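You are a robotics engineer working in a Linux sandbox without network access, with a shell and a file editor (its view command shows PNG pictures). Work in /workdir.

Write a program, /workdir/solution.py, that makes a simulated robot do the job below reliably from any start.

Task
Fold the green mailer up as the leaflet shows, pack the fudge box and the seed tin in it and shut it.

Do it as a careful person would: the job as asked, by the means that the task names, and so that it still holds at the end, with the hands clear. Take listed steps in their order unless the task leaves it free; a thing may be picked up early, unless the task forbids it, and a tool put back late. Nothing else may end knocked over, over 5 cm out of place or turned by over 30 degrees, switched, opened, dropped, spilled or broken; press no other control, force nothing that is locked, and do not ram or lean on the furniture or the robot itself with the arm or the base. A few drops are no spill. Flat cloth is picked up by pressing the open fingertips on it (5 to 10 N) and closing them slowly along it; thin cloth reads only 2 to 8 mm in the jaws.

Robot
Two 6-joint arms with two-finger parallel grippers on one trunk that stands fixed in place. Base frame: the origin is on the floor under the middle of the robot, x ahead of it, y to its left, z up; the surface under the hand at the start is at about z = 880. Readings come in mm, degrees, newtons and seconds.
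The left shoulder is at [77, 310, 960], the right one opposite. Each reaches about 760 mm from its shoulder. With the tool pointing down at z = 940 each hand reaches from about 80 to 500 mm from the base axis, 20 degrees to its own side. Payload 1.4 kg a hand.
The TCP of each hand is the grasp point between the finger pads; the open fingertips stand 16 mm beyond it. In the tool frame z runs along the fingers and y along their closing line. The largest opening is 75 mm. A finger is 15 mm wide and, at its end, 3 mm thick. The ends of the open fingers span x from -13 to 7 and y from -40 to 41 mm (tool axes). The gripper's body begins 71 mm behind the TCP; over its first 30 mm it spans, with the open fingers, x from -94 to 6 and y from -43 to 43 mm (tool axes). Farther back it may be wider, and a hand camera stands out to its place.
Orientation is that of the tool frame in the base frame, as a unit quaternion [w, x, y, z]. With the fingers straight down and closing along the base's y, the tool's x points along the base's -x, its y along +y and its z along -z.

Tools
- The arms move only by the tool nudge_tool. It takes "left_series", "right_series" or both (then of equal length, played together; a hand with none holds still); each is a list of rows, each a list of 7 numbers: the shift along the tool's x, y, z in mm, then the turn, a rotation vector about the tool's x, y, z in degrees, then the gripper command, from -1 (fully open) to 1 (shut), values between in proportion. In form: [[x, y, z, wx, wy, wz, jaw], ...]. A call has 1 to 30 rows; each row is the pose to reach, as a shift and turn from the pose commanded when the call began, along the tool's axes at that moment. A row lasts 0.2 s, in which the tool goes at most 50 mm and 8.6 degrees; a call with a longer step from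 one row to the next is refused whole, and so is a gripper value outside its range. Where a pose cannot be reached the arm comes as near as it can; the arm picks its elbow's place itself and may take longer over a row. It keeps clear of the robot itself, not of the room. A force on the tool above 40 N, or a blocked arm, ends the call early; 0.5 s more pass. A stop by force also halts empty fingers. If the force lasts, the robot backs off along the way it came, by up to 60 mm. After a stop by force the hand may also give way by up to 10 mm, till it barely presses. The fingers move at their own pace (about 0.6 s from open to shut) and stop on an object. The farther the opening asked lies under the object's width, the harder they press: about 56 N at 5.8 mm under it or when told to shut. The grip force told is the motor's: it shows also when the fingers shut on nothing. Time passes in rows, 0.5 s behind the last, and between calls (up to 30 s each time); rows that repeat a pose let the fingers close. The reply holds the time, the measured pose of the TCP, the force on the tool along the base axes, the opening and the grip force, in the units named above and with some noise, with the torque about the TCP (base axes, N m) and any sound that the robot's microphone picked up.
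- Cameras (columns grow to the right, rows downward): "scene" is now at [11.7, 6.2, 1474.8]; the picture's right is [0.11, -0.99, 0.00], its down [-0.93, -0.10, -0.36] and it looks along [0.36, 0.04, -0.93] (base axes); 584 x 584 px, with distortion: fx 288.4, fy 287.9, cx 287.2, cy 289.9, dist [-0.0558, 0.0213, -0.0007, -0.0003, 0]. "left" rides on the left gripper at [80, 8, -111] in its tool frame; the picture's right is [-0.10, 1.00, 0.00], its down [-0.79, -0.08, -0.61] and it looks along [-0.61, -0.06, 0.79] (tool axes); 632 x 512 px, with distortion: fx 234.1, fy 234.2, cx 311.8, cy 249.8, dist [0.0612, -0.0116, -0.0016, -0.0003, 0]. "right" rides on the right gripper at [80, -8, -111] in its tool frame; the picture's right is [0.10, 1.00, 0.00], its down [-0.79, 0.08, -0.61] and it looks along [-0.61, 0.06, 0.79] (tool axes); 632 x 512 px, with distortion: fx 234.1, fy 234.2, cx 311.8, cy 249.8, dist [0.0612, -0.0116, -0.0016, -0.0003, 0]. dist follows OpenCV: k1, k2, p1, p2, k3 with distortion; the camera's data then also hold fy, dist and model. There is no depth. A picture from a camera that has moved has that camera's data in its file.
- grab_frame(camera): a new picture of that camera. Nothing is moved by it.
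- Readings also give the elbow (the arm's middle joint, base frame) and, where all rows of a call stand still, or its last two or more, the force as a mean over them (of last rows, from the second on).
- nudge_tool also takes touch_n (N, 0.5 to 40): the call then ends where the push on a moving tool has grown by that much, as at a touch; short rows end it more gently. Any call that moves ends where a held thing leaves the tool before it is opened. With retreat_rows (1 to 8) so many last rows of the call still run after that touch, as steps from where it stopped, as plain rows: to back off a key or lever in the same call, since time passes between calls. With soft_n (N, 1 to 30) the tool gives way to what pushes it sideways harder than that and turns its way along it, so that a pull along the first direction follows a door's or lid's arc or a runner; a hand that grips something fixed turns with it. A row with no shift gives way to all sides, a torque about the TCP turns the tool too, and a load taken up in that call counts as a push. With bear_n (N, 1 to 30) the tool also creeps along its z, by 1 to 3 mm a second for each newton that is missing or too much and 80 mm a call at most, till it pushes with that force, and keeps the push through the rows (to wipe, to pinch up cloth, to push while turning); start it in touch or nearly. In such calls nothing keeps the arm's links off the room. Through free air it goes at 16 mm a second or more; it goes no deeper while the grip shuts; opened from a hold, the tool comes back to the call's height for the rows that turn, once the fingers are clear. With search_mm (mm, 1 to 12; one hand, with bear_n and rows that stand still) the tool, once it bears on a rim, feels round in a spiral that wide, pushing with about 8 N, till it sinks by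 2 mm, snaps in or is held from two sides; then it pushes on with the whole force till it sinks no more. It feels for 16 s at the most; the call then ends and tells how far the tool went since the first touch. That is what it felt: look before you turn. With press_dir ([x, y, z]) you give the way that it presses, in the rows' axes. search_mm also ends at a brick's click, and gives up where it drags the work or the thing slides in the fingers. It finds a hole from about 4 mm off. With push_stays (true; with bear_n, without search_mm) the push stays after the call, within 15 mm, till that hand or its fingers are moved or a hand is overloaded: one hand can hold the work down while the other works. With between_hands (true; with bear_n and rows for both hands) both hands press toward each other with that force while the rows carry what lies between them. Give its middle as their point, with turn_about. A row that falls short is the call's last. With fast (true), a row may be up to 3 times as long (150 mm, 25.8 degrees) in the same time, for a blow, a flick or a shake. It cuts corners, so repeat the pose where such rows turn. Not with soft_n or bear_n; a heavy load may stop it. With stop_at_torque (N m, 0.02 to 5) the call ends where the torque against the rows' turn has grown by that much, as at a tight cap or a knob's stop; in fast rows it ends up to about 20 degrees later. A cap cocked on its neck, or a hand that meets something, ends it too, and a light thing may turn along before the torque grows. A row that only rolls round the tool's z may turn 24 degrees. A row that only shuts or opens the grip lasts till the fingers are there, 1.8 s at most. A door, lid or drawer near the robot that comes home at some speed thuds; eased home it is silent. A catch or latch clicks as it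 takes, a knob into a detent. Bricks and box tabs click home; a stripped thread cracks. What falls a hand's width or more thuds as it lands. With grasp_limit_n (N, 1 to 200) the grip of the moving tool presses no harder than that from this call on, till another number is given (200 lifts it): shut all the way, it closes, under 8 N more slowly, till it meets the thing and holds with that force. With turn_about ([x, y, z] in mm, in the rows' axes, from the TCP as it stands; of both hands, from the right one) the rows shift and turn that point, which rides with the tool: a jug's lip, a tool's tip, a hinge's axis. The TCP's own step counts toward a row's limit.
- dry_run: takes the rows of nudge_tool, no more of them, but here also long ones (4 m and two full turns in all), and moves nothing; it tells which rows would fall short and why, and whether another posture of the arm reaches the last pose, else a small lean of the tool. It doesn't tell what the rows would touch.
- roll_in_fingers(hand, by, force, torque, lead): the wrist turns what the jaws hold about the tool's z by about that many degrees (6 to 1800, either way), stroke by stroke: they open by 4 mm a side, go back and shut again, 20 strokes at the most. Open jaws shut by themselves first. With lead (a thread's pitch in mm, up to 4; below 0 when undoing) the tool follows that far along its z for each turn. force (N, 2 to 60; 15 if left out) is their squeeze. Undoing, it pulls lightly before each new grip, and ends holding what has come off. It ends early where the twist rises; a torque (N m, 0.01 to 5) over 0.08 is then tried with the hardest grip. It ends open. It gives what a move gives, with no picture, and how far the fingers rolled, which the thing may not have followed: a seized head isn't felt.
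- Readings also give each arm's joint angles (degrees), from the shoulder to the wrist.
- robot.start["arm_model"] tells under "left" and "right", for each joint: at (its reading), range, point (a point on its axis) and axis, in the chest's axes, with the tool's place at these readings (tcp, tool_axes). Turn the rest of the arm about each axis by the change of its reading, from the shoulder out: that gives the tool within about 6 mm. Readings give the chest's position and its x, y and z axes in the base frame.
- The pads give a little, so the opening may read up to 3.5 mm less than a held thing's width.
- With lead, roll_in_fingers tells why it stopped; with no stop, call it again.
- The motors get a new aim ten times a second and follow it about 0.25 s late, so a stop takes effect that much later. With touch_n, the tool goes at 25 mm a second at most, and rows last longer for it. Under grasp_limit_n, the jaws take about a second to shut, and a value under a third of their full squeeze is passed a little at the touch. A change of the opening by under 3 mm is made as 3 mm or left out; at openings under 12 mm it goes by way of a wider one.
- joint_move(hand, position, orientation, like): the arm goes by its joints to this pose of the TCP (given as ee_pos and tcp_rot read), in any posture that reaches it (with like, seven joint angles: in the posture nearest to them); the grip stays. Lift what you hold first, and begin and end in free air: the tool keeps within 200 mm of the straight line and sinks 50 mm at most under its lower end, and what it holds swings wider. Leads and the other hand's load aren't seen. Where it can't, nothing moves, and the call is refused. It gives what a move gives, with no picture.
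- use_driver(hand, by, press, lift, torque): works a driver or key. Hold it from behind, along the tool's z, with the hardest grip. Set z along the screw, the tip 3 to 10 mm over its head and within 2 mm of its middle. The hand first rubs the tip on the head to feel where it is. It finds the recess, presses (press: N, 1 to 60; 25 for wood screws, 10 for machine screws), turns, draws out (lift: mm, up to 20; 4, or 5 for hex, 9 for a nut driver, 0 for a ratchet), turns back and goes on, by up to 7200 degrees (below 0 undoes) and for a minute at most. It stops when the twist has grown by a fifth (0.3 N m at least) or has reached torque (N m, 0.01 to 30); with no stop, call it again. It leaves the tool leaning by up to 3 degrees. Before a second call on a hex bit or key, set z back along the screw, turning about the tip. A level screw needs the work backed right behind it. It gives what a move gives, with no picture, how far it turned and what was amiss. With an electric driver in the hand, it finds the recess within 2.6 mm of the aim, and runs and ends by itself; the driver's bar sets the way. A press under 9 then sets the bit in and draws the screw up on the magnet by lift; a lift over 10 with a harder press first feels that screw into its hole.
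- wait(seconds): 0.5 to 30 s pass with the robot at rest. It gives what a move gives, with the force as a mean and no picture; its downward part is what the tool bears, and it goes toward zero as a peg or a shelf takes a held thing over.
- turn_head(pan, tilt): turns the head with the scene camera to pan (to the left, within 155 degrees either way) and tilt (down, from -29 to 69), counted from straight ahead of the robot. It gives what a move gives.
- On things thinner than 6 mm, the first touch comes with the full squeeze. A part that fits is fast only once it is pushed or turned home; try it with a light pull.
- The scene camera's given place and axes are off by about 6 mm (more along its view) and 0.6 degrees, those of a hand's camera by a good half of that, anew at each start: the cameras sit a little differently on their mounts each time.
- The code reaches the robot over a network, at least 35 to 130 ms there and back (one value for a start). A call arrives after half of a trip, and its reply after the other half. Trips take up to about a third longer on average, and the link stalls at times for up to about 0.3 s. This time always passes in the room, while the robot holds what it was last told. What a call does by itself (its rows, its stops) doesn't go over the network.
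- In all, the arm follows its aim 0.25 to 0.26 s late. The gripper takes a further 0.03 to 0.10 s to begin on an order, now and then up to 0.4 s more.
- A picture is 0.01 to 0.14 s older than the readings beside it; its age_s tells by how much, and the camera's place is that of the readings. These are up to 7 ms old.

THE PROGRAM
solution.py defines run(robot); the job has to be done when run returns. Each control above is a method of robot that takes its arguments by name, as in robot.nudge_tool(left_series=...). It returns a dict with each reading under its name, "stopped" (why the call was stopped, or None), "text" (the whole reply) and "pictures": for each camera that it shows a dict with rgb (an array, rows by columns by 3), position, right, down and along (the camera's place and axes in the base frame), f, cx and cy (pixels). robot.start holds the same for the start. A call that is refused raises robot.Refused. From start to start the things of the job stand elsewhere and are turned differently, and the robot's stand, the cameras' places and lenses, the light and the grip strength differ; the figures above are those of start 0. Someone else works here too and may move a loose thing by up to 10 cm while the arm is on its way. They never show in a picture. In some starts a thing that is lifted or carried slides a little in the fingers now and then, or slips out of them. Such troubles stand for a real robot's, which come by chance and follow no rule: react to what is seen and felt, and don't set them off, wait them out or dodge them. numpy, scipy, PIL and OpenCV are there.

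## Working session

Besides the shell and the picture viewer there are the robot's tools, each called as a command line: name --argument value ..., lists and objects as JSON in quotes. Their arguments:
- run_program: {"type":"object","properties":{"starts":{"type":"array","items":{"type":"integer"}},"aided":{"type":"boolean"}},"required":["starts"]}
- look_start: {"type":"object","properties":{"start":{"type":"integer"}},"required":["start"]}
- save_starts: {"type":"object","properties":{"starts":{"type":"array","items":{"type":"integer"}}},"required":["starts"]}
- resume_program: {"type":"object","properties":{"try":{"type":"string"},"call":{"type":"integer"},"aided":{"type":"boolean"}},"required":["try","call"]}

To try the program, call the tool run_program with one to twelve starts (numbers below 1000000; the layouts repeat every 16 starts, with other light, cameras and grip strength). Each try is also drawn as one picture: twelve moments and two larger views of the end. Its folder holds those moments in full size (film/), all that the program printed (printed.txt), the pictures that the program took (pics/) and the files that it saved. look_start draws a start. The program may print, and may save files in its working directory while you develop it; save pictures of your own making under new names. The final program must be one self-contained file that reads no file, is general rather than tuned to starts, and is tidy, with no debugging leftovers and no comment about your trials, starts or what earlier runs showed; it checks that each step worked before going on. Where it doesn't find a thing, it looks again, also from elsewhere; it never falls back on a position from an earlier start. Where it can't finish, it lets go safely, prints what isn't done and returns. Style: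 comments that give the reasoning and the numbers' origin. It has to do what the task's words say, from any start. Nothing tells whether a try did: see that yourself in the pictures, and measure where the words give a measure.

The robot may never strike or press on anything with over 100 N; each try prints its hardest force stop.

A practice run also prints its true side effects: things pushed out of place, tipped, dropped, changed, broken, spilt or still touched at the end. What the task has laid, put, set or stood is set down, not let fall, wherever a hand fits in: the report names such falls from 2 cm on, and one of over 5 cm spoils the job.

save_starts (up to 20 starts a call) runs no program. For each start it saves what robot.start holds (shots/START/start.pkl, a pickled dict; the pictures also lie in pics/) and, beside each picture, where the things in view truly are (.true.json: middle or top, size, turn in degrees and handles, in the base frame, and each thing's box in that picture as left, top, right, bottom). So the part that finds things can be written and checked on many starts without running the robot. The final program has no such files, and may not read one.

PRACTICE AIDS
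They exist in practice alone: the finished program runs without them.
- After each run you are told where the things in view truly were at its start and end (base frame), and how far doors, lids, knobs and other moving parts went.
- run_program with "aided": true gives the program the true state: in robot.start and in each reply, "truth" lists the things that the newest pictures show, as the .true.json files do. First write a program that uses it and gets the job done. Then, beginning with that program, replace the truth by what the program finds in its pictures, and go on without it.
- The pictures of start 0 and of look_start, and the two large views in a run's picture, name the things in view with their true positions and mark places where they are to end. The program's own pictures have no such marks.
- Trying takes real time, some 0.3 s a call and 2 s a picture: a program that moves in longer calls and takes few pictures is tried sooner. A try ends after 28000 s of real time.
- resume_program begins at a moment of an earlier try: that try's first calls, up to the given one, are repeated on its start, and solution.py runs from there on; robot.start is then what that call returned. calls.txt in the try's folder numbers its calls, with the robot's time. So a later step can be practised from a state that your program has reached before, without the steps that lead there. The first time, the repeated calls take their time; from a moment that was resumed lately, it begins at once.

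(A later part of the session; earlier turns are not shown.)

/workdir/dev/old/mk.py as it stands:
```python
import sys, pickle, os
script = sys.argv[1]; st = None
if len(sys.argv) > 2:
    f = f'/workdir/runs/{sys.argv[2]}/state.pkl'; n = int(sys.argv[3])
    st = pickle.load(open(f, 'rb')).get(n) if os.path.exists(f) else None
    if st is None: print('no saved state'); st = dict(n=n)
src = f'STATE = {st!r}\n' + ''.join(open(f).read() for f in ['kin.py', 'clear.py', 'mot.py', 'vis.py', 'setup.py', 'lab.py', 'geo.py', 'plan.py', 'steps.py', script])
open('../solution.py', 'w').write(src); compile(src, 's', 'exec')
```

```bash
cd /workdir; cat src/e_motion.py; cat dev/wrap.py dev/mk.py dev/lg dev/sm dev/ed.py
```

```text
# ------------------------------------------------------------------------------------ motion

def plan_route(arm, first, last, room):
    """Rows of joint angles from first to last that keep the hand's balls 28 mm from everything,
    or less near the two ends. room gives each ball's clearance for rows of angles."""
    lever = np.array([7, 7, 6, 5, 3.5, 2.5])  # mm that a degree of each joint moves the hand
    at_first, at_last = room(np.array([first, last]))

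    def trace(via, step):
        corners = np.vstack([first, via, last])
        way = np.cumsum(np.r_[0, np.linalg.norm(np.diff(corners, axis=0) * lever, axis=1) + 1e-6])
        along = np.linspace(0, way[-1], int(way[-1] / step) + 3)
        return np.column_stack([np.interp(along, way, q) for q in corners.T]), along

    def judge(via):
        angles, along = trace(via, 22)
        gain = 0.2 * along[:, None]
        wanted = np.minimum(28, np.minimum(at_first + gain, at_last + gain[::-1]))
        short = np.maximum(wanted - room(angles), 0).max(1)
        return along[-1] + 2 * (short**2).sum(), short.max(), via

    # Three corners are shaken at random: now as detours of the tool, now as small changes.
    rng = np.random.default_rng(0)
    ends = arm.chain([first, last])[0]
    cost, short, via = judge(first + np.outer([.2, .5, .8], last - first))
    for k in range(1200):
        if short < 4 and (k == 0 or k > 330):
            break
        if k % 400 < 120:
            shares = np.sort(rng.choice([0, .25, .5, .75, 1], 3))
            detours = rng.uniform([-130, -60, 0], [40, 60, 150]) * rng.random((3, 1))
            trial = [arm.solve(shift(d) @ between(*ends, s))[0] for s, d in zip(shares, detours)]
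        else:
            corners = np.vstack([first, via, last])
            straighter = ((corners[:-2] + corners[2:]) / 2 - via) * rng.random(6)
            shake = rng.normal(size=6) * rng.choice([12, 35, 90]) / lever
            trial = via + (shake if k % 2 else straighter) * rng.choice([0, .5, 1], size=(3, 1))
        cost, short, via = min((cost, short, via), judge(np.clip(trial, arm.LOW + 4, arm.HIGH - 4)),
                               key=lambda verdict: verdict[0])
    if short > 18:
        raise Trouble(f'there is no free way for the {arm.name} hand')
    return trace(via, 4)[0]


class Body:
    """The robot: moves its two arms round the mailer and takes its pictures."""

    def __init__(self, robot):
        self.robot, self.reply = robot, robot.start
        self.left, self.right = self.arms = [Arm(name, robot.start) for name in ('left', 'right')]
        self.scene_error = np.eye(4)
        # Until it is found, only the height counts: that of an ordinary table.
        self.box = Box(level(400, 150, 740, -90), {})

    def other(self, arm):
        return self.right if arm is self.left else self.left

    def width(self, arm):
        return self.reply[arm.name + '_width']

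    def lag(self, arm):
        """How far the fingertips stand off their aim; in free air the height is good to 1 mm."""
        return apply(arm.true_pose(arm.read(self.reply)), TIP * Z) - apply(arm.aim.pose, TIP * Z)

    def picture(self, camera):
        return View(self.robot.grab_frame(camera=camera)['pictures'][camera])

    def view(self, arm=None):
        """A picture of an arm's camera or of the scene camera, from where that truly is."""
        view = self.picture(arm.name if arm else 'scene')
        view.pose = arm.true_camera(view.pose) if arm else view.pose @ self.scene_error
        return view

    def ease(self, stance):
        """The least room that the aims of a stance (by arm) leave: degrees to a joint's limit, or
        mm to the robot itself, or from the table to all of the hand behind the fingers."""
        rooms, balls = [], {arm: (np.zeros((1, 3)), 0) for arm in self.arms}
        for arm, aim in stance.items():
            angles, margin = arm.angles_for(aim)
            (centres,), radii = arm.balls(angles, aim.gap)
            balls[arm] = centres, radii
            rooms += [margin - 5, (centres[:, 2] - radii)[8:].min() - self.box.pose[2, 3]]
        return min(rooms + [self_clearance(*balls[arm], balls[self.other(arm)]).min()
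                            for arm in stance])

    def choose(self, options, stances, least=-5):
        """The first option whose stances leave ample room, or else the one that leaves most. The
        room may be a little below 0, because the balls are about 5 mm bigger than the hand."""
        best, most = None, least
        for option in options:
            room = np.inf
            for stance in stances(option):
                room = min(room, self.ease(stance))
                if room <= most:
                    break
            else:
                best, most = option, room
                if most > 10:
                    break
        if best is None:
            raise Trouble('it is out of reach')
        return best

    def play(self, rows, **options):
        """Send rows of aims (by arm); the shorter series holds its last aim."""
        count = max(map(len, rows.values()))
        rows = {arm: aims + aims[-1:] * (count - len(aims)) for arm, aims in rows.items()}
        commands = {arm: [arm.command_for(aim) for aim in aims] for arm, aims in rows.items()}
        for first in range(0, count, 30):
            part = range(first, min(first + 30, count))
            self.reply = self.robot.nudge_tool(**options, **{
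                arm.name + '_series': [[*to_six(inv(arm.command) @ commands[arm][k]).tolist(),
                                        float(1 - 2 * rows[arm][k].gap / OPEN)] for k in part]
                for arm in rows})
            for arm in rows:
                arm.aim, arm.command = rows[arm][part[-1]], commands[arm][part[-1]]
            if self.reply['stopped'] or 'out of reach' in self.reply['text']:
                # The robot now counts its rows from where the hands have got to.
                for arm in rows:
                    arm.command, arm.adrift = arm.read(self.reply), True
                    arm.aim = Aim(arm.true_pose(arm.command), arm.aim.gap)
                # Jaws that slide along a panel look to the robot as if they had lost it.
                slid = re.search(r'row (\d+) .*held thing left', self.reply['text'])
                if not slid:
                    raise Trouble(self.reply['stopped'] or 'a hand fell short of its aim')
                done = first + int(slid[1]) - 1
                return self.move({arm: aims[done:] for arm, aims in rows.items()}, **options)

    def move(self, ways, step=20, swing=7, hold=0, **options):
        """Take each arm straight through its aims, by at most step mm and swing degrees in a row
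        (0.2 s), and stay for hold rows. An aim's opening is asked for all the way to it."""
        rows = {arm: [] for arm in ways}
        for arm, aims in ways.items():
            for last, aim in zip([arm.aim] + aims, aims):
                span = apart(arm.command_for(last), arm.command_for(aim))
                count = int((span / [step, swing]).max()) + 1
                rows[arm] += [Aim(between(last.pose, aim.pose, share), aim.gap,
                                  last.force + share * (aim.force - last.force))
                              for share in np.arange(1, count + 1) / count]
        count = max(map(len, rows.values())) + hold
        self.play({arm: aims + aims[-1:] * (count - len(aims)) for arm, aims in rows.items()},
                  **options)

    def travel(self, arm, goal, load=()):
        """Take a hand through free air to a goal. load: balls that cover what it carries."""
        cloud = cKDTree(self.box.cloud()[::3])
        other = self.other(arm)
        (others,), other_radii = other.balls(other.solve(other.aim.pose)[0], other.aim.gap)
        gap = max(self.width(arm), goal.gap)

        def room(angles):
            centres, radii = arm.balls(angles, gap, load)
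            # Besides the mailer: the goods on the table (30 mm high), and the room to the right
            # of the table and behind the work, where the counter and the leaflet stand.
            to_things = np.min([cloud.query(centres, distance_upper_bound=90)[0],
                                centres[..., 2] - self.box.pose[2, 3] - 30,
                                to_block(centres, [-999, -999, 0], [999, -470, 960]),
                                to_block(centres, [680, -999, 0], [999, 999, 1000])], axis=0)
            to_self = self_clearance(centres, radii, (others[::2], other_radii[::2]))
            return np.minimum(to_things - radii, to_self + 13)

        arm.command_for(goal)  # raises if it is out of reach
        poses = arm.chain(plan_route(arm, arm.solve(arm.aim.pose)[0], arm.solve(goal.pose)[0],
                                     room))[0]
        # Fast rows of up to 70 mm and 17 degrees, with a soft start and end.
        way = np.cumsum([0] + [(apart(*pair) / [70, 17]).max() for pair in zip(poses, poses[1:])])
        time = np.linspace(0, 1, int(way[-1] * 1.25) + 3)[1:-1]
        stations = way[-1] * (0.55 * time + 0.45 * (1 - np.cos(np.pi * time)) / 2)
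        rows = [Aim(poses[k], goal.gap) for k in np.searchsorted(way, stations)]
        self.play({arm: rows + [goal] * 2}, fast=True)
        if arm.adrift:
            # Only this call takes a pose outright, so it brings the two commands together again.
            x, y, z, w = Rotation.from_matrix(arm.command[:3, :3]).as_quat().tolist()
            self.reply = self.robot.joint_move(
                hand=arm.name, position=arm.command[:3, 3].tolist(), orientation=[w, x, y, z],
                like=self.reply[arm.name + '_joint angles'])
            arm.adrift = False

    def release(self, arm, gap=38):
        """Stop pressing, open the jaws and draw the hand back along its fingers."""
        loose = Aim(arm.aim.pose, max(gap, arm.aim.gap))
        back, up = self.choose([(60, 5), (45, 25), (20, 50), (0, 5)],
                               lambda way: [{arm: loose.withdrawn(*way)}])
        self.move({arm: [loose] * 3 + [loose.withdrawn(back, up)]}, step=25, grasp_limit_n=200)



# ======================================================================== development wrapper
import builtins, pickle, sys, time, zlib, base64, traceback
np.set_printoptions(precision=1, suppress=True, linewidth=250)
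NAMES = {'front wall': 'front', 'back wall': 'back', 'lid': 'lid', 'tuck flap': 'flap'}
for _w in ('left', 'right'):
    NAMES.update({f'{_w} {k}': f'{_w} {k}' for k in ('front ear', 'back ear', 'outer wall', 'wall top', 'inner wall')}); NAMES[f'{_w} lid wing'] = f'{_w} wing'
SHORT = {n: 'TILT' if n == 'base' else ''.join(w[0] for w in n.split()).upper() if ' ' in n else n[:2].upper() for n in PANELS}
def log(*a):
    with open('log.txt', 'a') as f: builtins.print(*a, file=f)
def print(*a): log('!!', *a); builtins.print(*a)
FINE = 1.5
def ints(v): return '[' + ' '.join(f'{x:.1f}' if FINE < 1 else str(int(round(x))) for x in v) + ']'

class Spy:
    def __init__(s, robot):
        s.robot, s.start, s.Refused, s.n, s.p = robot, robot.start, robot.Refused, 0, None
        s.ang, s.shown, s.things, s.t, s.pending = {}, {}, {}, robot.start['t'], None; s.note(robot.start)
    def note(s, r):
        s.t = r.get('t', s.t); s.fresh = set()
        for t in r.get('truth', []):
            s.things[t['name']] = t
            if 'now' in t and t['name'][13:] in NAMES: s.ang[NAMES[t['name'][13:]]] = t['now']; s.fresh.add(NAMES[t['name'][13:]])
    def flush(s):
        if not s.pending: return
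        (n, where, r, hands), s.pending = s.pending, None; p = s.p; Mi = inv(p.box.pose); out = f'[{n} {r["t"]:.0f}] {where}'
        for arm in p.arms:
            if arm.name in hands:
                at = apply(Mi @ arm.true_pose(arm.read(r)), TIP * Z)
                out += f" {arm.name[0]}{ints(at)} d{ints(apply(Mi @ arm.aim.pose, TIP * Z) - at)} F{ints(Mi[:3, :3] @ r[arm.name + '_force'])} w{r[arm.name + '_width']:.1f}"
        m = s.things.get('green mailer')
        if m:
            ms = f" M{ints(m['centre'])}{m['yaw']:.0f}".replace('.0', '') + (f"/{m['tilt']}" if m.get('tilt') else '')
            if ms != s.__dict__.get('ms'): out += ms; s.ms = ms
        for k, a in s.ang.items():
            if abs(a - s.shown.get(k, 0)) > FINE: out += f' {SHORT[k]}={a:.{int(FINE < 1)}f}'; s.shown[k] = a
        log(out)
        extra = [l for l in r['text'].split('\n') if not l.startswith(('t:', 'stops so far', 'left_', 'right_', 'chest', 'head', 'truth')) and 'joints allow' not in l]
        if extra: log('   >>', ' | '.join(extra)[:330])
    def __getattr__(s, name):
        def call(**k):
            s.flush(); f = sys._getframe(1); chain = []
            while f and f.f_code.co_name != 'run':
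                if f.f_code.co_name not in ('play', 'move', 'step', '<lambda>', 'call'): chain.append(f'{f.f_code.co_name}:{f.f_lineno}' if not chain else f.f_code.co_name)
                f = f.f_back
            try: r = getattr(s.robot, name)(**k)
            except s.Refused as e: log('   REFUSED', name, chain, e); raise
            finally: s.n += 1
            s.note(r)
            if name != 'grab_frame': s.pending = (s.n, '<'.join(chain[:2]), r, [h for h in ('left', 'right') if h + '_series' in k or k.get('hand') == h])
            return r
        return call

GOES = 3
class Dev(Packer):
    def step(s, what, action, done):
        n = [0]
        def counted():
            n[0] += 1
            if n[0] > GOES: raise RuntimeError('no more goes')
            action()
        super().step(what, counted, done)
    def picture(s, camera):
        v = super().picture(camera); v.tag = (s.robot.n, camera); return v
    def view(s, arm=None):
        v = super().view(arm); s.taken.append((v.tag, v.pose.copy())); return v
    def look(s):
        s.taken = []; before, seen = s.box, s.seen; t0 = time.time(); super().look(); r = s.robot; m = r.things.get('green mailer')
        where = sys._getframe(1).f_code.co_name; out = f'   look {r.n} {where} moved{to_six(inv(before.pose) @ s.box.pose)[[0, 1, 5]]}'
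        if m: out += f" err{to_six(inv(level(*m['centre'][:2], 740, m['yaw'])) @ s.box.pose)[[0, 1, 5]]}"
        for k in PANELS:
            if before.folds.get(k, 0) != seen.get(k, 0) or (m and abs(s.fold(k) - r.ang.get(k, 0)) > 5): out += f' {SHORT[k]}={s.fold(k):.0f}/{r.ang.get(k, 0):.0f}'
        log(out + f' {time.time() - t0:.0f}s')
        s.looks.append(dict(n=r.n, where=where, views=s.taken, pose=before.pose, folds=before.folds, seen=seen, truth=dict(r.ang), M=m, out=tuple(s.box), things={k: r.things.get(k) for k in GOODS}))
        pickle.dump(s.looks, open('looks.pkl', 'wb'))
    def save(s, k):
        d = dict(k=k, n=s.robot.n, arms=[dict(errors=a.errors, command=a.command, mount=a.mount, aim=tuple(a.aim), adrift=a.adrift) for a in s.arms], box=tuple(s.box), ang=dict(s.robot.ang),
                 rest={n: v for n, v in s.__dict__.items() if n not in ('robot', 'reply', 'left', 'right', 'arms', 'box', 'table', 'looks', 'states', 'taken')}, table=(s.table.centre, np.clip(s.table.map, 0, 60).astype(np.uint8)), t=s.robot.t)
        s.states[k] = d; pickle.dump(s.states, open('state.pkl', 'wb'))
    def load(s, d):
        for a, e in zip(s.arms, d['arms']): a.__dict__.update(e); a.aim = Aim(*e['aim'])
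        s.box = Box(*d['box']); s.__dict__.update(d['rest']); s.table = Table.__new__(Table); s.table.centre, s.table.map = d['table'][0], d['table'][1].astype(np.float32)
        s.robot.n = d['n']; s.robot.ang = {**d['ang'], **s.robot.ang}; s.robot.shown = dict(s.robot.ang)

def run(robot):
    spy = Spy(robot); first = 0
    if STATES:
        states = pickle.loads(zlib.decompress(base64.b64decode(STATES)))
        d = min(states, key=lambda d: np.abs(d['arms'][0]['command'][:3, 3] - robot.start['left_ee_pos']).sum() + abs(d['t'] - robot.start['t']) * 10)
        spy.start = dict(robot.start, pictures={h: dict(right=U, down=V, along=Z, position=Z) for h in ('left', 'right')})
    p = spy.p = Dev(spy); p.looks, p.states, p.taken = [], {}, []
    try:
        if STATES: p.load(d); first = d['k']
        else:
            p.get_ready(); spy.flush(); m = spy.things.get('green mailer')
            log('CAL', *[a.errors.round(1).tolist() for a in p.arms], m and to_six(inv(level(*m['centre'][:2], 740, m['yaw'])) @ p.box.pose))
        if 'experiment' in globals(): experiment(p); spy.flush(); return
        for k, step in enumerate(p.steps()):
            if first <= k <= LAST:
                spy.flush(); log(f'== {k} {step[0]} from call {spy.n} t={spy.t:.0f}'); p.save(k); p.step(*step)
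        spy.flush(); log(f'== {LAST + 1} end from call {spy.n} t={spy.t:.0f}'); p.save(LAST + 1)
    except Exception as e:
        spy.flush(); log('FAILED', traceback.format_exc().splitlines()[-1], [f'{f.name}:{f.lineno}' for f in traceback.extract_tb(e.__traceback__)][1:])
"""mk.py final | mk.py LAST [try:step ...]"""
import sys, glob, pickle, zlib, base64
src = ''.join(open(f).read() + '\n' for f in sorted(glob.glob('/workdir/src/[a-z]_*.py')))
import re
src = re.sub(r'\n{4,}', '\n\n\n', src).rstrip() + '\n'
if sys.argv[1] != 'final':
    states = []
    extra = ''.join(open(a).read() for a in sys.argv[2:] if a.endswith('.py'))
    for a in [a for a in sys.argv[2:] if not a.endswith('.py')]:
        t, k = a.split(':'); d = pickle.load(open(f'/workdir/runs/{t}/state.pkl', 'rb'))[int(k)]; states.append(d); print(t, 'call', d['n'])
    blob = base64.b64encode(zlib.compress(pickle.dumps(states))).decode() if states else ''
    src += open('/workdir/dev/wrap.py').read() + f'\nLAST = {int(sys.argv[1])}\nSTATES = {blob!r}\n' + extra
compile(src, 's', 'exec'); open('/workdir/solution.py', 'w').write(src)
#!/bin/bash
d=${1:-$(ls -d /workdir/runs/* | tail -1)}; echo $d; cut -c1-${2:-230} $d/log.txt
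#!/bin/bash
# summary of the logs of a run number
for d in /workdir/runs/$1_*; do echo "#### $(basename $d)"; grep -E '^==|^!!|>>|FAILED|REFUSED|look [0-9]+ step' $d/log.txt | grep -v 'heard: click' | sed -E 's/ from call / @/; s/look [0-9]+ step //; s/ [0-9]+s$//; s/; the commanded pose is now the measured one//; s/ (L|R)(F|B)E=8[0-9]\/(89|90)//g' | cut -c1-${2:-170}; done
def sub(p, *pairs):
    p = '/workdir/src/' + {'a': 'a_geometry', 'b': 'b_arm', 'c': 'c_mailer', 'd': 'd_vision', 'e': 'e_motion', 'f': 'f_job'}[p] + '.py' if len(p) == 1 else p
    s = open(p).read()
    for a, b in zip(pairs[::2], pairs[1::2]):
        if isinstance(a, tuple):
            assert s.count(a[0]) == 1, (a[0], s.count(a[0]))
            i = s.index(a[0]); j = s.index(a[1], i); s = s[:i] + b + s[j:]
        else:
            assert s.count(a) == 1, (a, s.count(a)); s = s.replace(a, b)
    open(p, 'w').write(s)
```

```bash
cd /workdir; sed -n '/^== 9/,$p' runs/062_start8/log.txt | grep -v 'travel:' | cut -c1-250; ls runs/062_start8 runs/062_start8/film; ls runs | tail -30
```

```text
== 9 fold wings and flap in from call 299 t=391
   look 303 approach moved[-0.2 -1.3 -1. ] err[ 0.3 -1.5  0.1] LFE=81/90 LBE=83/90 LWT=86/80 RFE=82/90 RBE=81/90 RWT=86/79 4s
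[304 396] pinch:980<take_flap l[-61 69 222] d[1 0 0] F[1 -3 0] w2.1 M[383 74 742]-86 FL=-2
   look 308 approach moved[ 0.5 -1.7  0.3] err[ 0.9 -2.1  0.4] FR=96/90 LFE=80/90 LBE=81/90 LWT=86/80 RFE=81/90 RBE=80/90 RWT=89/79 6s
[309 403] fold_wing:1495<fold_lid_edges r[103 66 126] d[-3 -7 2] F[3 8 -2] w61.5 M[376 77 742]-87 LI=-2 RW=72
[310 404] fold_wing:1496<fold_lid_edges r[69 60 128] d[-1 0 1] F[2 1 2] w61.8 RW=128
[311 405] fold_wing:1497<fold_lid_edges r[69 64 128] d[-1 2 0] F[2 -5 2] w5.2 M[380 76 742]-87 RW=172
[312 407] release:841<fold_lid_edges l[-61 71 225] d[1 0 2] F[0 3 -2] w38.1 M[380 77 742]-87
   look 316 approach moved[-3.2 -0.6 -1.5] err[ 0.8 -1.  -0.1] LFE=81/90 LBE=81/90 RFE=81/90 RBE=81/90 RWT=88/79 RW=174/172 7s
[317 412] fold_wing:1495<fold_lid_edges l[-103 58 125] d[3 -1 3] F[-4 4 -2] w62.1 M[380 77 741]-87 LW=88
[318 413] fold_wing:1496<fold_lid_edges l[-69 56 126] d[1 2 2] F[0 -3 0] w62.2 M[380 77 742]-87 LW=127
[319 414] fold_wing:1497<fold_lid_edges l[-69 64 128] d[1 0 1] F[-1 -2 1] w6.1 M[380 77 742]-86 LW=172
[320 418] fold_lid_edges:1506<counted l[-69 63 128] d[1 0 1] F[-1 -1 1] w6.1 M[381 76 741]-86 LI=-0
[321 421] fold_lid_edges:1508<counted l[-159 66 129] d[-1 0 -1] F[2 -4 1] w62.5 M[381 77 741]-87 LW=100
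   look 325 approach moved[-1.2  1.3  0.7] err[0.6 0.3 0.6] FL=-8/-1 LFE=80/90 LBE=81/90 LW=102/100 RFE=81/90 RBE=81/90 RWT=88/79 6s
[326 425] fold_flap:1478<fold_lid_edges l[-48 107 245] d[1 -2 -3] F[-1 6 2] w54.3 FL=5
[327 426] fold_flap:1481<fold_lid_edges l[-48 83 244] d[2 -1 1] F[-2 9 4] w54.0 r[72 70 129] d[-1 -4 0] F[2 -6 -3] w5.5 M[385 76 742]-84 LI=3 FL=14
[328 427] fold_flap:1481<fold_lid_edges l[-49 60 230] d[3 -5 0] F[-1 8 4] w53.9 r[72 67 128] d[0 -1 0] F[2 0 1] w5.8 M[384 76 742]-83 BA=91 FL=50
[329 428] fold_flap:1481<fold_lid_edges l[-49 50 199] d[3 -6 2] F[-1 0 6] w54.3 r[72 65 128] d[0 0 0] F[2 -2 0] w5.5 M[383 77 742]-84 FL=102
[330 430] fold_flap:1481<fold_lid_edges l[-48 47 188] d[2 -3 -1] F[-2 0 10] w50.1 r[72 65 128] d[0 1 0] F[1 -2 0] w5.4 M[382 77 742]-85 LI=1 FL=115
[331 431] fold_flap:1481<fold_lid_edges l[-45 47 188] d[-1 -4 -12] F[-6 -1 16] w40.6 r[73 67 128] d[-1 -1 0] F[3 -1 0] w5.2 M[385 75 742]-86
[332 433] fold_flap:1482<fold_lid_edges l[-45 47 188] d[-1 -4 -12] F[-5 -1 15] w40.6
[333 435] fold_flap:1483<fold_lid_edges l[-46 35 264] d[-1 1 1] F[-2 2 -1] w57.6 M[384 77 742]-87 FL=66
[334 438] fold_lid_edges:1511<counted r[164 70 129] d[0 0 0] F[-1 -6 1] w62.2 M[384 78 741]-87 RW=104
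   look 339 step moved[ 0.   2.4 -0. ] err[ 0.4 -0.3  0.6] FL=64/66 LFE=80/90 LBE=82/90 RFE=81/90 RBE=80/90 RWT=88/79 RW=107/104 4s
== 10 shut the lid from call 339 t=441
   look 343 approach moved[-1.   1.9 -0.7] err[-0.6  1.6 -0.1] LFE=80/90 LBE=81/90 RFE=80/90 RBE=80/90 RWT=87/79 5s
[344 452] shut:1549<counted l[3 -16 130] d[-3 -23 -8] F[-2 1 8] w68.2 M[380 74 741]-86 LI=28 FL=108
   look 348 approach moved[ 3.3 -5.1  1.3] err[-2.   1.8  0.1] LI=57/28 FL=88/108 LFE=80/90 LBE=81/90 LIW=105/99 RFE=81/90 RBE=82/90 RWT=85/79 5s
[349 456] shut:1554<counted r[24 71 41] d[1 0 1] F[-2 7 -3] w0.0
[350 458] shut:1556<counted l[4 -16 126] d[-4 -21 -8] F[1 5 5] w62.2 r[25 68 42] d[0 3 0] F[1 -5 1] w0.0 M[372 70 741]-85 LI=30 FL=115
[351 459] shut:1556<counted l[2 -22 114] d[-2 -11 -9] F[-1 -2 6] w59.8 r[25 65 42] d[0 6 0] F[0 0 1] w0.0 M[374 69 741]-85 LI=41
[352 460] shut:1556<counted l[3 -28 100] d[-3 -10 -11] F[-1 -2 6] w59.8 r[24 66 41] d[1 5 1] F[1 0 2] w0.0 M[375 68 741]-85 LI=51
[353 461] shut:1556<counted l[5 -29 89] d[-5 -11 -12] F[-2 -6 9] w59.8 r[24 69 40] d[1 2 2] F[0 4 -1] w0.0 M[378 67 742]-85 LI=58
!! shut the lid: stopped in row 10 (left hand): the force on the tool passed its limit at 40 N (the readings are from after the stop); the commanded pose is now the measured one
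[354 464] shut:1559<counted l[13 23 109] d[0 0 0] F[-4 -5 14] w59.7 M[388 61 774]-88/30 BA=85 LI=70
   >> stopped in row 10 (left hand): the force on the tool passed its limit at 40 N (the readings are from after the stop); the commanded pose is now the measured one
[355 466] release:841 l[-20 -5 152] d[5 13 12] F[1 1 -5] w57.4 M[377 96 750]-87/5 BA=89 LI=22
[356 467] release:841 r[31 101 29] d[-6 -30 18] F[-1 7 -2] w37.9 M[376 96 750]-87/5
   look 362 step moved[-23.7  -1.5  -1.8] err[-0.7  0.5  0.3] LI=82/29 FL=91/69 LFE=81/90 LBE=80/90 LIW=105/99 RFE=83/90 RBE=82/90 RWT=85/79 4s
   look 366 approach moved[76.3 50.1 -8.4] err[-0.4 -0.4 -0.1] FL=90/68 LFE=82/90 LBE=82/90 RFE=84/90 RBE=83/90 RWT=85/79 5s
   look 370 approach moved[-13.1  56.7 -10.5] err[-0.3 -0.7  0.4] FL=90/68 LFE=80/90 LBE=81/90 LIW=104/99 RFE=85/90 RBE=84/90 RWT=85/80 5s
   look 374 approach moved[-7.2 53.5  0.9] err[-1.  -0.6  0.3] FL=92/68 LFE=79/90 LBE=80/90 LIW=105/99 RFE=84/90 RBE=84/90 RWT=85/80 5s
!! shut the lid: the mailer does not lie still
[375 481] release:841 l[7 -89 116] d[-1 7 -2] F[-1 -9 0] w68.0 M[543 22 741]-106 LI=70
[376 483] release:841 r[226 -74 190] d[0 1 21] F[-1 0 -4] w75.0
   look 381 step moved[-0.8 14.7 -0.4] err[-0.5 -1.1  0.8] FR=85/90 LI=72/44 FL=88/68 LFE=80/90 LBE=81/90 LIW=105/98 RBE=82/90 RWT=85/80 5s
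FAILED RuntimeError: no more goes ['step:1666', 'step:904', 'counted:1664']
runs/062_start8:
calls.txt
film
film.png
log.txt
looks.pkl
pics
printed.txt
solution.py
state.pkl

runs/062_start8/film:
00_0s.png
01_59s.png
02_98s.png
03_169s.png
04_258s.png
05_314s.png
06_344s.png
07_371s.png
08_409s.png
09_472s.png
10_477s.png
11_487s.png
047_start6
047_start7
047_start8
048_start0
048_start5
049_start0
050_start0
051_start0
052_start0
053_start0
054_start0
055_start0
056_start5
057_start5
058_start0
058_start11
058_start4
058_start5
059_start0
059_start13
059_start4
059_start8
060_start0
061_start0
062_start12
062_start14
062_start2
062_start3
062_start5
062_start8
```

View /workdir/start0/pics/000_scene.png

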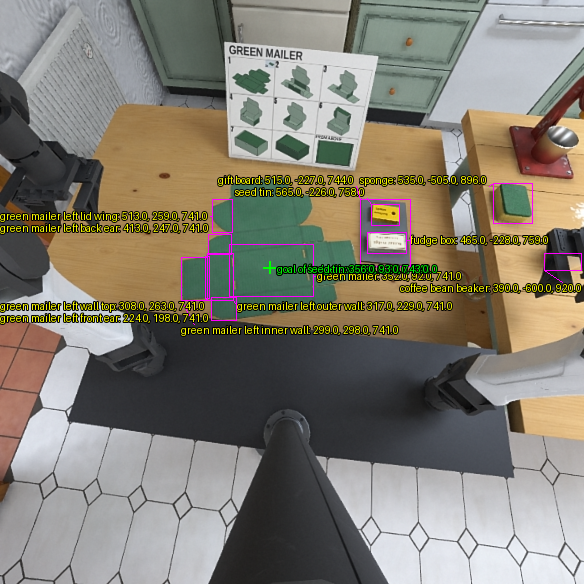

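```bash
cd /workdir; cat dev/steps.py | tail -40; ls runs/062_start8/pics | tail -40; cat dev/core.py dev/g5.py dev/opt.py dev/mont.py
```

```text
def roll_over(b, h, M):
    W = Wall(h, M)
    b.go(**{h: [W.jaws(I, O, F) for I, O, F in (((58, 76), (111, 43), (0, -2)), ((55, 58), (111, 33), (0, -2)))]}, step=16); b.say('over', M, [h])
    b.go(**{h: [W.jaws(I, O, F) for I, O, F in (((57, 38), (111, 22), (0, -1)), ((72, 17), (111, 13), (0, 0)))] + [W.one((99, 10), -2, w=30)]}, step=16, hold=1); b.say('down', M, [h])
    b.go(**{h: [W.one((102, 10), 0, w=0)]}, hold=3); b.say('squeezed', M, [h])
    b.go(**{h: [W.one((105, 11), 0, w=0)] * 2 + [W.one((105, 9), 0, (0, -11), w=0)]}, step=6, hold=1, grasp_limit_n=7); b.say('pressed', M, [h])
    b.go(**{h: [W.one((105, 8), 0, w=30), W.one((105, 25), 0, w=30)]}, step=10, hold=1, grasp_limit_n=200); b.say('opened', M, [h])
def lift(T, d): return pose(np.eye(3), [0, 0, d]) @ T
def pack(b, h, M, name, u):
    t = b.truth[name]; R = orient(0, 28, -90); load = [(x, 0, 12 - 0.5 * x, 32) for x in (-30, 0, 30)]
    G = max((flat_pose(*t['centre'][:2], t['yaw'] + f - 90, t['foot_top_z'][0]) @ ftip(R, [0, 0, 5]) for f in (0, 180)), key=lambda T: ik(h, T)[1])
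    travel(b, h, (back(G, 40, 30), -1)); b.snap(h)
    b.go(**{h: [lift(G, 25), G]}, step=25, hold=1); b.say('at item', hands=[h]); print('   wanted', apply(G, [0, 0, 16]))
    b.go(**{h: [(G, 1)]}, grasp_limit_n=9); b.say('gripped', hands=[h]); print(b.r[h + '_finger_force'])
    b.go(**{h: [lift(G, 60)]}, step=30); b.snap(h)
    G = M @ ftip(R, [u, 2, 3 + 6])
    travel(b, h, lift(G, 75), load); b.snap(h)
    b.go(**{h: [lift(G, 15), lift(G, -1)]}, step=20, hold=1); b.say('set', M, [h])
    b.go(**{h: [(lift(G, -1), J(63))] * 2}, grasp_limit_n=200)
    b.go(**{h: [back(G, 20, 50)]}, step=30); b.snap(h); b.say('packed', M, [h]); print(apply(inv(mailer(b)), b.truth[name]['centre']), b.truth[name]['yaw'], b.truth[name]['tilt'])
def onlid(a, s, d, lid=0): return apply(frames({'back': 89, 'lid': lid})['lid'], [-a, 131.5 + s, d]) * [-1, 1, 1] + [0, 0, 1.45]
def onflap(a, lid, flap, d, off): return apply(frames({'back': 89, 'lid': lid, 'flap': flap})['flap'], [a, 261.5 + d, -off]) + [0, 0, 1.45]
def pinch_flap(b, h, M):
    H = Side(h, M); G = H(onflap(60, 0, 0, 25, 0), (50, 0, 0))
    travel(b, h, (back(G, 60), J(50))); b.go(**{h: [G, (G, 1)]}, step=25, hold=2); b.say('flap pinched', M, [h])
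FORK = {'right': (75, 30, 190), 'left': (55, 10, 0)}
def fork(b, h, M):
    H = Side(h, M); o = FORK[h]; G = lambda a, d, w=62: H(onlid(a, 62, d), o, w=w)
    travel(b, h, G(175, -48))
    b.go(**{h: [G(140, -48), G(130, -10), G(100, 8)]}, step=18); b.say('wing 90', M, [h])
    b.go(**{h: [G(68, 8)]}, step=12); b.say('wing 135', M, [h])
    b.go(**{h: [G(68, 2, 0)]}, hold=3); b.say('wing flat', M, [h])
def straddle(H, lid, flap, lu, r=40, az=180):
    A, B = onlid(0, 130 - r, -1.5, lid), onflap(0, lid, flap, r, 1.5)
    return H((A + B) / 2, rotv(U, lid + flap / 2 - 90) @ orient(lu, 0, az), w=np.linalg.norm(A - B))
def on_lid(H, lid, lv, lu, w, s=90, off=0, F=None, az=180):
    return H(onlid(0, s, -1.5 - off, lid) - w / 2 * np.array([0, cosd(lv), sind(lv)]), rotv(U, lv) @ orient(lu, 0, az), F, w=w)
def on_corner(H, lid, flap, lu, w, off=0, F=None, d=14):
    lv = 15 - lid / 4
    return H(onflap(0, lid, flap, d, 1.5) + [0, w / 2 * cosd(lv), off + w / 2 * sind(lv)], rotv(U, lv) @ orient(lu, 0, 180), F, w=w)
366_left.json
366_left.png
367_right.json
367_right.png
370_scene.json
370_scene.png
371_left.json
371_left.png
372_right.json
372_right.png
384_scene.json
384_scene.png
385_left.json
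385_left.png
386_right.json
386_right.png
388_scene.json
388_scene.png
389_left.json
389_left.png
390_right.json
390_right.png
392_scene.json
392_scene.png
393_left.json
393_left.png
394_right.json
394_right.png
396_scene.json
396_scene.png
397_left.json
397_left.png
398_right.json
398_right.png
403_scene.json
403_scene.png
404_left.json
404_left.png
405_right.json
405_right.png
import glob, json, pickle, time, os
from PIL import Image
for f in sorted(glob.glob('/workdir/src/[a-z]_*.py')): exec(compile(open(f).read(), f, 'exec'))
np.set_printoptions(precision=1, suppress=True, linewidth=220)
def pic(path):
    d = json.load(open(path[:-4] + '.json')); d['rgb'] = np.array(Image.open(path).convert('RGB')); return d
def start_of(st): return pickle.load(open(f'/workdir/shots/{st}/start.pkl', 'rb'))
NAMES = {'front wall': 'front', 'back wall': 'back', 'lid': 'lid', 'tuck flap': 'flap'}
for w in ('left', 'right'):
    NAMES.update({f'{w} {k}': f'{w} {k}' for k in ('front ear', 'back ear', 'outer wall', 'wall top', 'inner wall')}); NAMES[f'{w} lid wing'] = f'{w} wing'
def overlay(view, box, path=None):
    im = cv2.resize(view.rgb.astype(np.uint8), None, fx=2, fy=2, interpolation=cv2.INTER_CUBIC)
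    for F, p in zip(box.frames(), PANELS.values()):
        cv2.polylines(im, [np.round((view.project(apply(F, p.rim)) * 2 + .5) * 8).astype(np.int32)], True, (255, 255, 255), 1, cv2.LINE_AA, 3)
    for q in view.outline(box, 3)[2]: cv2.circle(im, tuple(np.round(q * 2 + .5).astype(int).tolist()), 2, (255, 0, 255), -1)
    if path: Image.fromarray(im).save(path)
    return im
exec(open('opt.py').read())
d = pickle.load(open('/workdir/runs/061_start0/state.pkl', 'rb'))[6]
for a, e in zip(P.arms, d['arms']): a.__dict__.update(e)
def find2(view, name, near, half):
    own = view.goods[name].astype(np.uint8)
    blot = int(6 * view.focal[0] / np.linalg.norm(near[:3, 3] - view.pose[:3, 3])) // 2 * 2 + 3
    votes = 2 * cv2.morphologyEx(own, cv2.MORPH_CLOSE, np.ones((blot, blot))).astype(np.float32) - 1
    ring = np.array([(1, 1), (-1, 1), (-1, -1), (1, -1)])
    faces = [np.insert(ring, k, s, axis=1) * GOODS[name] / 2 for k in range(3) for s in (-1, 1)]
    rough = search(view, votes, near, faces, half, np.arange(-90, 90, 10), 4)[1]
    return search(view, votes, rough, faces, 9, np.arange(-9, 10, 1.5), 1.5)
T = {'fudge box': level(465, -228, 759, 94), 'seed tin': level(565, -226, 758.5, 87)}
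ims = []
for f, name in (('231_right', 'fudge box'), ('231_right', 'seed tin'), ('252_right', 'seed tin'), ('229_scene', 'fudge box'), ('229_scene', 'seed tin'), ('250_scene', 'seed tin')):
    v = View(pic(f'/workdir/runs/061_start0/pics/{f}.png'))
    v.pose = R.true_camera(v.pose) if 'right' in f else v.pose @ d['rest']['scene_error']
    near = shift([20, 10, 0]) @ T[name]
    a = find_good(v, name, near, 100); s, b = find2(v, name, near, 100)
    print(f, name, None if a is None else to_six(inv(T[name]) @ a)[[0, 1, 5]], round(s, 2), to_six(inv(T[name]) @ b)[[0, 1, 5]])
exec(open('core.py').read())
class R0: start = start_of(0)
P = Packer(R0); L, R = P.arms
def parts(arm, aim):
    q, m = arm.angles_for(aim); (c,), r = arm.balls(q, aim.gap)
    return m, self_clearance(c, r, (np.zeros((1, 3)), 0)).min(), (c[:, 2] - r)[8:].min() - 740, c, r, q
def to_box(arm, aim, box, first=8):
    c, r = parts(arm, aim)[3:5]
    return (cKDTree(box.cloud()).query(c[first:])[0] - r[first:]).min()
import sys
from PIL import Image, ImageDraw
out=sys.argv[1]; cols=int(sys.argv[2]); sc=float(sys.argv[3]); fs=sys.argv[4:]
ims=[Image.open(f).convert('RGB') for f in fs]
w=int(max(i.width for i in ims)*sc); h=int(max(i.height for i in ims)*sc)
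rows=(len(ims)+cols-1)//cols
W=Image.new('RGB',(w*cols,h*rows))
for k,(im,f) in enumerate(zip(ims,fs)):
    im=im.resize((int(im.width*sc),int(im.height*sc)),Image.LANCZOS)
    ImageDraw.Draw(im).text((3,3),f.split('/')[-1],fill=(255,0,255))
    W.paste(im,(w*(k%cols),h*(k//cols)))
W.save(out)
```

```bash
cd /workdir; ls dev/old; for d in runs/04[4-9]* runs/05[0-5]*; do echo $d $(wc -l < $d/calls.txt) $(grep -c . $d/printed.txt); done; grep -l -i 'astride\|backstop' dev/old/* | tail
```

```text
c1.py
c2.py
c3.py
c4.py
c5.py
c6.py
c7.py
c8.py
c9.py
e1.py
e10.py
e11.py
e12.py
e13.py
e14.py
e15.py
e16.py
e17.py
e18.py
e19.py
e2.py
e20.py
e21.py
e22.py
e23.py
e24.py
e25.py
e26.py
e27.py
e28.py
e29.py
e3.py
e30.py
e31.py
e32.py
e33.py
e34.py
e35.py
e36.py
e37.py
e4.py
e5.py
e6.py
e7.py
e8.py
e9.py
mk.py
p1.py
p10.py
p11.py
p12.py
p13.py
p14.py
p2.py
p3.py
p4.py
p5.py
p6.py
p7.py
p8.py
p9.py
t1.py
t2.py
t3.py
t4.py
t5.py
t6.py
t7.py
runs/044_start0 301 0
runs/045_start0 303 0
runs/046_start0 313 0
runs/047_start0 110 0
runs/047_start1 110 0
runs/047_start10 110 0
runs/047_start12 110 0
runs/047_start13 105 0
runs/047_start2 105 0
runs/047_start3 110 0
runs/047_start4 100 0
runs/047_start5 110 0
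runs/047_start6 110 0
runs/047_start7 110 0
runs/047_start8 110 0
runs/048_start0 91 0
runs/048_start5 88 1
runs/049_start0 72 0
runs/050_start0 74 0
runs/051_start0 98 0
runs/052_start0 45 0
runs/053_start0 54 0
runs/054_start0 76 0
runs/055_start0 54 0
dev/old/e33.py
dev/old/e35.py
dev/old/p10.py
dev/old/p13.py
```

```bash
cd /workdir; for f in e33 e35 e36 e37; do echo "--- $f"; cat dev/old/$f.py; done; for r in 043 044 045 046; do echo "## $r"; tail -22 runs/${r}_start0/log.txt | cut -c1-260; done
```

```text
--- e33

def run(robot):
    b = Bot(robot); M = mailer(b); o = (10, 30, 180); ob = (-50, -20, -100)
    S = P('right', M, [65, 71, 40], ob)
    travel(b, 'right', (P('right', M, [100, 90, 70], ob), 1)); b.go(right=[P('right', M, [65, 82, 40], ob), S]); b.say('backstop', M, ['right'])
    G = lambda l, f, off=4, F=0: P('left', M, onflap(45, l, f, 38, off), o, F * (onflap(0, l, f, 0, 0) - onflap(0, l, f, 0, 1)))
    travel(b, 'left', (G(0, 61, 30), 1))
    for l, f, F in ((0, 61, 0), (30, 72, 1), (52, 95, 3), (60, 106, 4), (68, 108, 4), (73, 104, 3)):
        b.go(left=[G(l, f, 4, F)] if l != 30 else [G(15, 65), G(l, f, 4, F)], right=[P('right', M, [65, 71, 40], ob, [0, -F * .8, 0])], step=12); b.say(f'close {l} {f}', M)
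        if l in (52, 68): b.snap('scene'); b.say('seen', M, [])
--- e35

def run(robot):
    b = Bot(robot); M = mailer(b); H = Side('left', M); lu = 27; ob = (-50, -15, -100)
    S = lambda F, v=71: P('right', M, [25, v, 42], ob, [0, -F, 0])
    travel(b, 'right', (P('right', M, [60, 95, 75], ob), 1)); b.go(right=[S(0, 84), S(0)]); b.say('backstop', M)
    def do(label, way, F, **k):
        b.go(left=[(push('left', T, M[:3, :3] @ [0, F, 0]), j) for T, j in way], right=[S(F)], step=12, **k); b.say(label, M)
    do('squeeze 85', [straddle(H, 52, 85, lu)], 2, hold=1)
    do('squeeze 108', [straddle(H, 55, 97, lu), straddle(H, 57, 109, lu)], 4, hold=1); b.snap('right')
    do('lid 66', [straddle(H, 66, 109, lu)], 4, hold=1)
    do('lid 73', [straddle(H, 73, 108, lu)], 3, hold=1); b.snap('right')
--- e36

def run(robot):
    b = Bot(robot); M = mailer(b); H = Side('left', M); lu = 27
    def do(label, way, **k):
        b.go(left=way, step=8, **k); b.say(label, M, ['left'])
    do('lid 76', [on_lid(H, 74, 25, lu, 50), on_lid(H, 77, 10, lu, 50)], hold=1)
    do('lid 84', [on_lid(H, 84, 0, lu, 50)], hold=1)
    do('lid 90', [on_lid(H, 90, -8, lu, 50, F=[0, 0, -3])], hold=1)
    do('press', [on_lid(H, 91, -8, lu, 50, F=[0, 0, -10])], hold=6); b.snap('right')
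    do('up', [on_lid(H, 90, -8, lu, 50, off=o) for o in (0, 8, 25, 60)], hold=2)
    travel(b, 'right', PARK['right']); b.snap('scene'); b.say('seen', M, [])
    b.call('wait', seconds=3); b.snap('scene'); b.say('seen', M, [])
--- e37

def run(robot):
    b = Bot(robot, {h: (np.zeros(6),) * 3 for h in SIDE}); rng = np.random.default_rng(int(abs(b.r['left_ee_pos'][0]) * 10)); log = []
    def shot(c, tag):
        b.snap(c); log.append((c, tag, b.n, {k: v for k, v in b.r.items() if k not in ('pictures', 'text', 'arm_model', 'truth')}, dict(b.cmd))); pickle.dump(log, open('shots.pkl', 'wb'))
    M = mailer(b); b.ang = {}
    for h in SIDE: travel(b, h, PARK[h])
    shot('scene', 'start')
    for h in SIDE:
        H = Side(h, flat_pose(390, 120 if h == 'left' else 90, -90, 740)); n = 0
        while n < 14:
            T = H(rng.uniform([-40, -90, 60], [200, 90, 150]), (rng.uniform(0, 60), rng.uniform(-15, 40), rng.uniform(-200, 20)))
            if ik(h, T)[1] < 12 or gap_to_plate(h, T)[0] < 75 or (balls(h, [ik(h, T)[0]], 75)[0][0, :, 2] - balls(h, [ik(h, T)[0]], 75)[1]).min() < 785: continue
            C = T @ mount_of(h); X = apply(inv(C), apply(M, FLAT[0])); px = X[:, :2] / np.maximum(X[:, 2:], 1) * 234
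            if ((abs(px[:, 0]) < 300) & (px[:, 1] > -240) & (px[:, 1] < -20 + abs(px[:, 0]) * .4) & (X[:, 2] > 30) & (np.linalg.norm(X, axis=1) < 520)).sum() < 110: continue
            try: travel(b, h, (T, -1 if n % 3 else 1))
            except ValueError: continue
            b.call('wait', seconds=0.5); shot(h, 'view'); n += 1
        for lu in (0, 35):
            T = max((Side(h, M)([a, 0, 35], (lu, lv, az)) for a in (30, 80) for lv in (0, 10) for az in (180, 210, 240)), key=lambda T: min(ik(h, T)[1], gap_to_plate(h, T)[0] - 60, 25) + (T[0, 0] < 0))
            if ik(h, T)[1] < 3: continue
            try: travel(b, h, (lift(T, 15), 1))
            except ValueError: continue
            b.go(**{h: [lift(T, -8)]}, step=10)
            b.go(**{h: [lift(T, -62)]}, step=3, touch_n=8); shot(h, 'touch'); b.say('touch', M, [h])
            b.go(**{h: [lift(b.at(h), 50)]})
        travel(b, h, PARK[h])
    shot('scene', 'end')
## 043
## 044
[292 430.7] on top l:[ -2.   80.5 207.5] d[-1.5  0.6 -1.3] F[ 0 -3  2] w67.8 M[398, 75, 741] -103.0 0 BW=89.2 LIW=99.5 LLW=89.0 LWT=79.8 L=1.5 RFE=89.6 RIW=97.8 RLW=103.0 ROW=89.6 RWT=81.5 TF=86.2
[293 432.7] lid 25 l:[ -2.5  24.5 185.6] d[-1.2 -2.9 -0.6] F[1 5 4] w67.8 M[398, 75, 741] -103.0 0 BW=91.2 FW=89.5 LIW=99.5 LLW=89.0 LWT=79.8 L=19.8 RFE=89.6 RIW=97.8 RLW=102.9 ROW=89.6 RWT=81.5 TF=84.9
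[294 434.3] lid 50 l:[ -1.8 -17.4 146.8] d[-0.6  0.9  0.4] F[1 4 3] w67.8 M[398, 75, 741] -103.0 0 BW=91.2 FW=89.5 LIW=99.5 LLW=89.0 LWT=79.8 L=34.8 RFE=89.6 RIW=97.8 RLW=102.9 ROW=89.6 RWT=81.5 TF=87.4
[295 436.2] straddle l:[  0.4 -35.4 122.8] d[-0.4 -4.9 -0.8] F[-1  2  2] w69.0 M[398, 75, 741] -103.0 0 BW=91.2 FW=89.5 LIW=99.5 LLW=89.0 LWT=79.8 L=50.9 RFE=89.6 RIW=97.8 RLW=102.8 ROW=89.6 RWT=81.5 TF=73.3
[296 438.2] squeeze 85 l:[  1.5 -41.1 110.4] d[-1.5  4.   1.2] F[0 1 2] w60.7 M[398, 75, 741] -103.0 0 BW=91.2 FW=89.5 LIW=99.5 LLW=89.0 LWT=79.8 L=58.4 RFE=89.6 RIW=97.8 RLW=102.8 ROW=89.6 RWT=81.5 TF=79.6
[297 439.6] squeeze 108 l:[  0.9 -35.8 101.8] d[-0.9  4.3  2.6] F[0 1 1] w49.5 M[410, 72, 741] -103.0 0 FW=89.5 LIW=99.5 LLW=88.9 LOW=89.7 LWT=79.8 L=64.7 RFE=89.6 RIW=97.8 RLW=102.8 ROW=89.6 RWT=81.5 TF=82.5
[299 440.9] lid 66 l:[  1.  -38.7  90.5] d[-1.   3.8  3.4] F[1 1 0] w49.5 M[410, 72, 741] -103.0 0 FW=89.5 LIW=99.5 LLW=88.9 LOW=89.7 LWT=79.8 L=70.3 RFE=89.6 RIW=97.8 RLW=102.8 ROW=89.6 RWT=81.5 TF=82.5
[300 442.1] lid 73 l:[  2.4 -38.7  80.4] d[-2.4  1.2  0.7] F[0 2 1] w49.6 M[414, 71, 741] -103.0 0 FW=89.5 LIW=99.5 LLW=88.9 LOW=89.7 LWT=79.8 L=75.0 RFE=89.6 RIW=97.8 RLW=102.7 ROW=89.6 RWT=81.5 TF=82.2
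## 045
[297 440.7] backstop l:[  0.6 -36.7 122.6] d[-0.6 -3.7 -0.6] F[0 3 2] w71.2 r:[28.4 73.6 40.7] d[-3.4 -2.6  1.3] F[-3  6 -3] w0.0 M[397, 76, 741] -103.0 0 BW=91.2 FW=89.5 LIW=99.5 LLW=89.0 LWT=79.8 L=51.1 RFE=89.6 RIW=97.8 RLW=102.8 ROW=89.6 RWT=81.5 TF=72.4
[298 441.9] squeeze 85 l:[  0.3 -33.  122.4] d[-0.   9.2  2. ] F[-1  1  0] w61.4 r:[28.2 71.6 41.2] d[-2.7 -6.4  1.3] F[ 3 -1  0] w0.0 M[396, 76, 741] -103.0 0 BW=91.2 FW=89.5 LIW=99.5 LLW=89.0 LWT=79.8 L=52.8 RFE=89.6 RIW=97.8 RLW=102.8 ROW=89.6 RWT=81.5 TF=8
[299 443.6] squeeze 108 l:[ -1.3 -29.6 109. ] d[ 1.3 15.1  8.5] F[0 1 2] w48.6 r:[27.9 71.  40.9] d[ -2.  -11.4   2.4] F[ 3 -1  0] w0.0 M[396, 76, 741] -103.0 0 BW=91.2 FW=89.5 LIW=99.5 LLW=89.0 LWT=79.8 L=58.4 RFE=89.6 RIW=97.8 RLW=102.8 ROW=89.6 RWT=81.5 TF=
[301 444.9] lid 66 l:[ -0.2 -34.6  93.3] d[ 0.1 13.1  9.8] F[0 0 1] w48.6 r:[27.9 71.  40.9] d[ -2.  -11.4   2.4] F[ 3 -1  0] w0.0 M[396, 76, 741] -103.0 0 BW=91.2 FW=89.5 LIW=99.5 LLW=89.0 LWT=79.8 L=65.8 RFE=89.6 RIW=97.8 RLW=102.8 ROW=89.6 RWT=81.5 TF=111.7
[302 446.1] lid 73 l:[ -0.2 -37.3  81.4] d[0.  8.6 7. ] F[-2 -1  3] w48.6 r:[27.7 71.5 41.3] d[-2.  -9.1  1.7] F[ 2 -1  2] w0.0 M[396, 76, 741] -103.0 0 BW=91.2 FW=89.5 LIW=99.5 LLW=89.0 LWT=79.8 L=71.6 RFE=89.6 RIW=97.8 RLW=102.8 ROW=89.6 RWT=81.5 TF=111.7
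## 046
[304 448.2] lid 76 l:[  1.6 -38.8  88. ] d[-1.6 -5.2 -2.7] F[-1 -3  3] w48.5 M[396, 75, 741] -103.0 0 BW=91.2 FW=89.4 LIW=99.5 LLW=89.0 LWT=79.8 L=72.6 RIW=97.8 RLW=102.8 ROW=89.6 RWT=81.5 TF=101.7
[305 449.4] lid 84 l:[  1.2 -43.5  80.3] d[-1.2 -3.  -1.4] F[-1 -4  1] w48.5 M[394, 76, 741] -104.0 0 BW=91.2 FW=89.4 LIW=99.5 LLW=88.9 LWT=79.8 L=81.0 RIW=97.8 RLW=102.8 ROW=89.6 RWT=81.5 TF=97.3
[306 450.6] lid 90 l:[  0.7 -45.3  71.4] d[-3.  -2.3 -0.7] F[ 0 -3  2] w48.5 M[393, 76, 741] -104.0 0 BW=91.2 FW=89.2 LIW=99.5 LLW=89.1 LWT=79.8 L=89.1 RIW=97.8 RLW=102.8 ROW=89.6 RWT=81.5 TF=90.6
[307 452.8] press l:[ -1.1 -45.6  67.8] d[-6.6 -3.4 -3.8] F[1 3 9] w48.3 M[393, 76, 741] -104.0 0 BW=91.2 FW=89.2 LIW=99.5 LLW=89.1 LWT=79.8 L=90.9 RIW=97.8 RLW=102.8 ROW=89.6 RWT=81.5 TF=88.7
[309 456.1] up l:[  0.1 -47.5 131. ] d[-0.1  1.5  2. ] F[ 0  0 -2] w48.5 M[393, 76, 741] -104.0 0 BW=91.2 FW=89.2 LIW=99.5 LLW=89.1 LWT=79.8 L=90.9 RIW=97.8 RLW=102.8 ROW=89.6 RWT=81.5 TF=88.8
[311 458.9] seen M[392, 76, 741] -104.0 0 BW=91.2 FW=89.2 LIW=99.5 LLW=89.1 LOW=89.7 LWT=79.8 L=90.9 RIW=97.8 RLW=102.7 ROW=89.6 RWT=81.5 TF=88.8
[313 462.6] seen M[392, 76, 741] -104.0 0 BW=91.2 FW=89.2 LIW=99.5 LLW=89.1 LWT=79.8 L=90.9 RIW=97.8 RLW=102.7 ROW=89.6 RWT=81.5 TF=88.8tail: cannot open 'runs/043_start0/log.txt' for reading: No such file or directory
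```

```bash
cd /workdir; python3 dev/mont.py /tmp/m.png 3 0.8 runs/062_start8/pics/36[5-7]_*.png runs/062_start8/pics/37[0-2]_*.png; ls runs/062_start8/pics | grep png | tail -28 | tr '\n' ' '
```

```text
340_right.png 347_scene.png 348_left.png 349_right.png 361_scene.png 362_left.png 363_right.png 365_scene.png 366_left.png 367_right.png 370_scene.png 371_left.png 372_right.png 384_scene.png 385_left.png 386_right.png 388_scene.png 389_left.png 390_right.png 392_scene.png 393_left.png 394_right.png 396_scene.png 397_left.png 398_right.png 403_scene.png 404_left.png 405_right.png 
```

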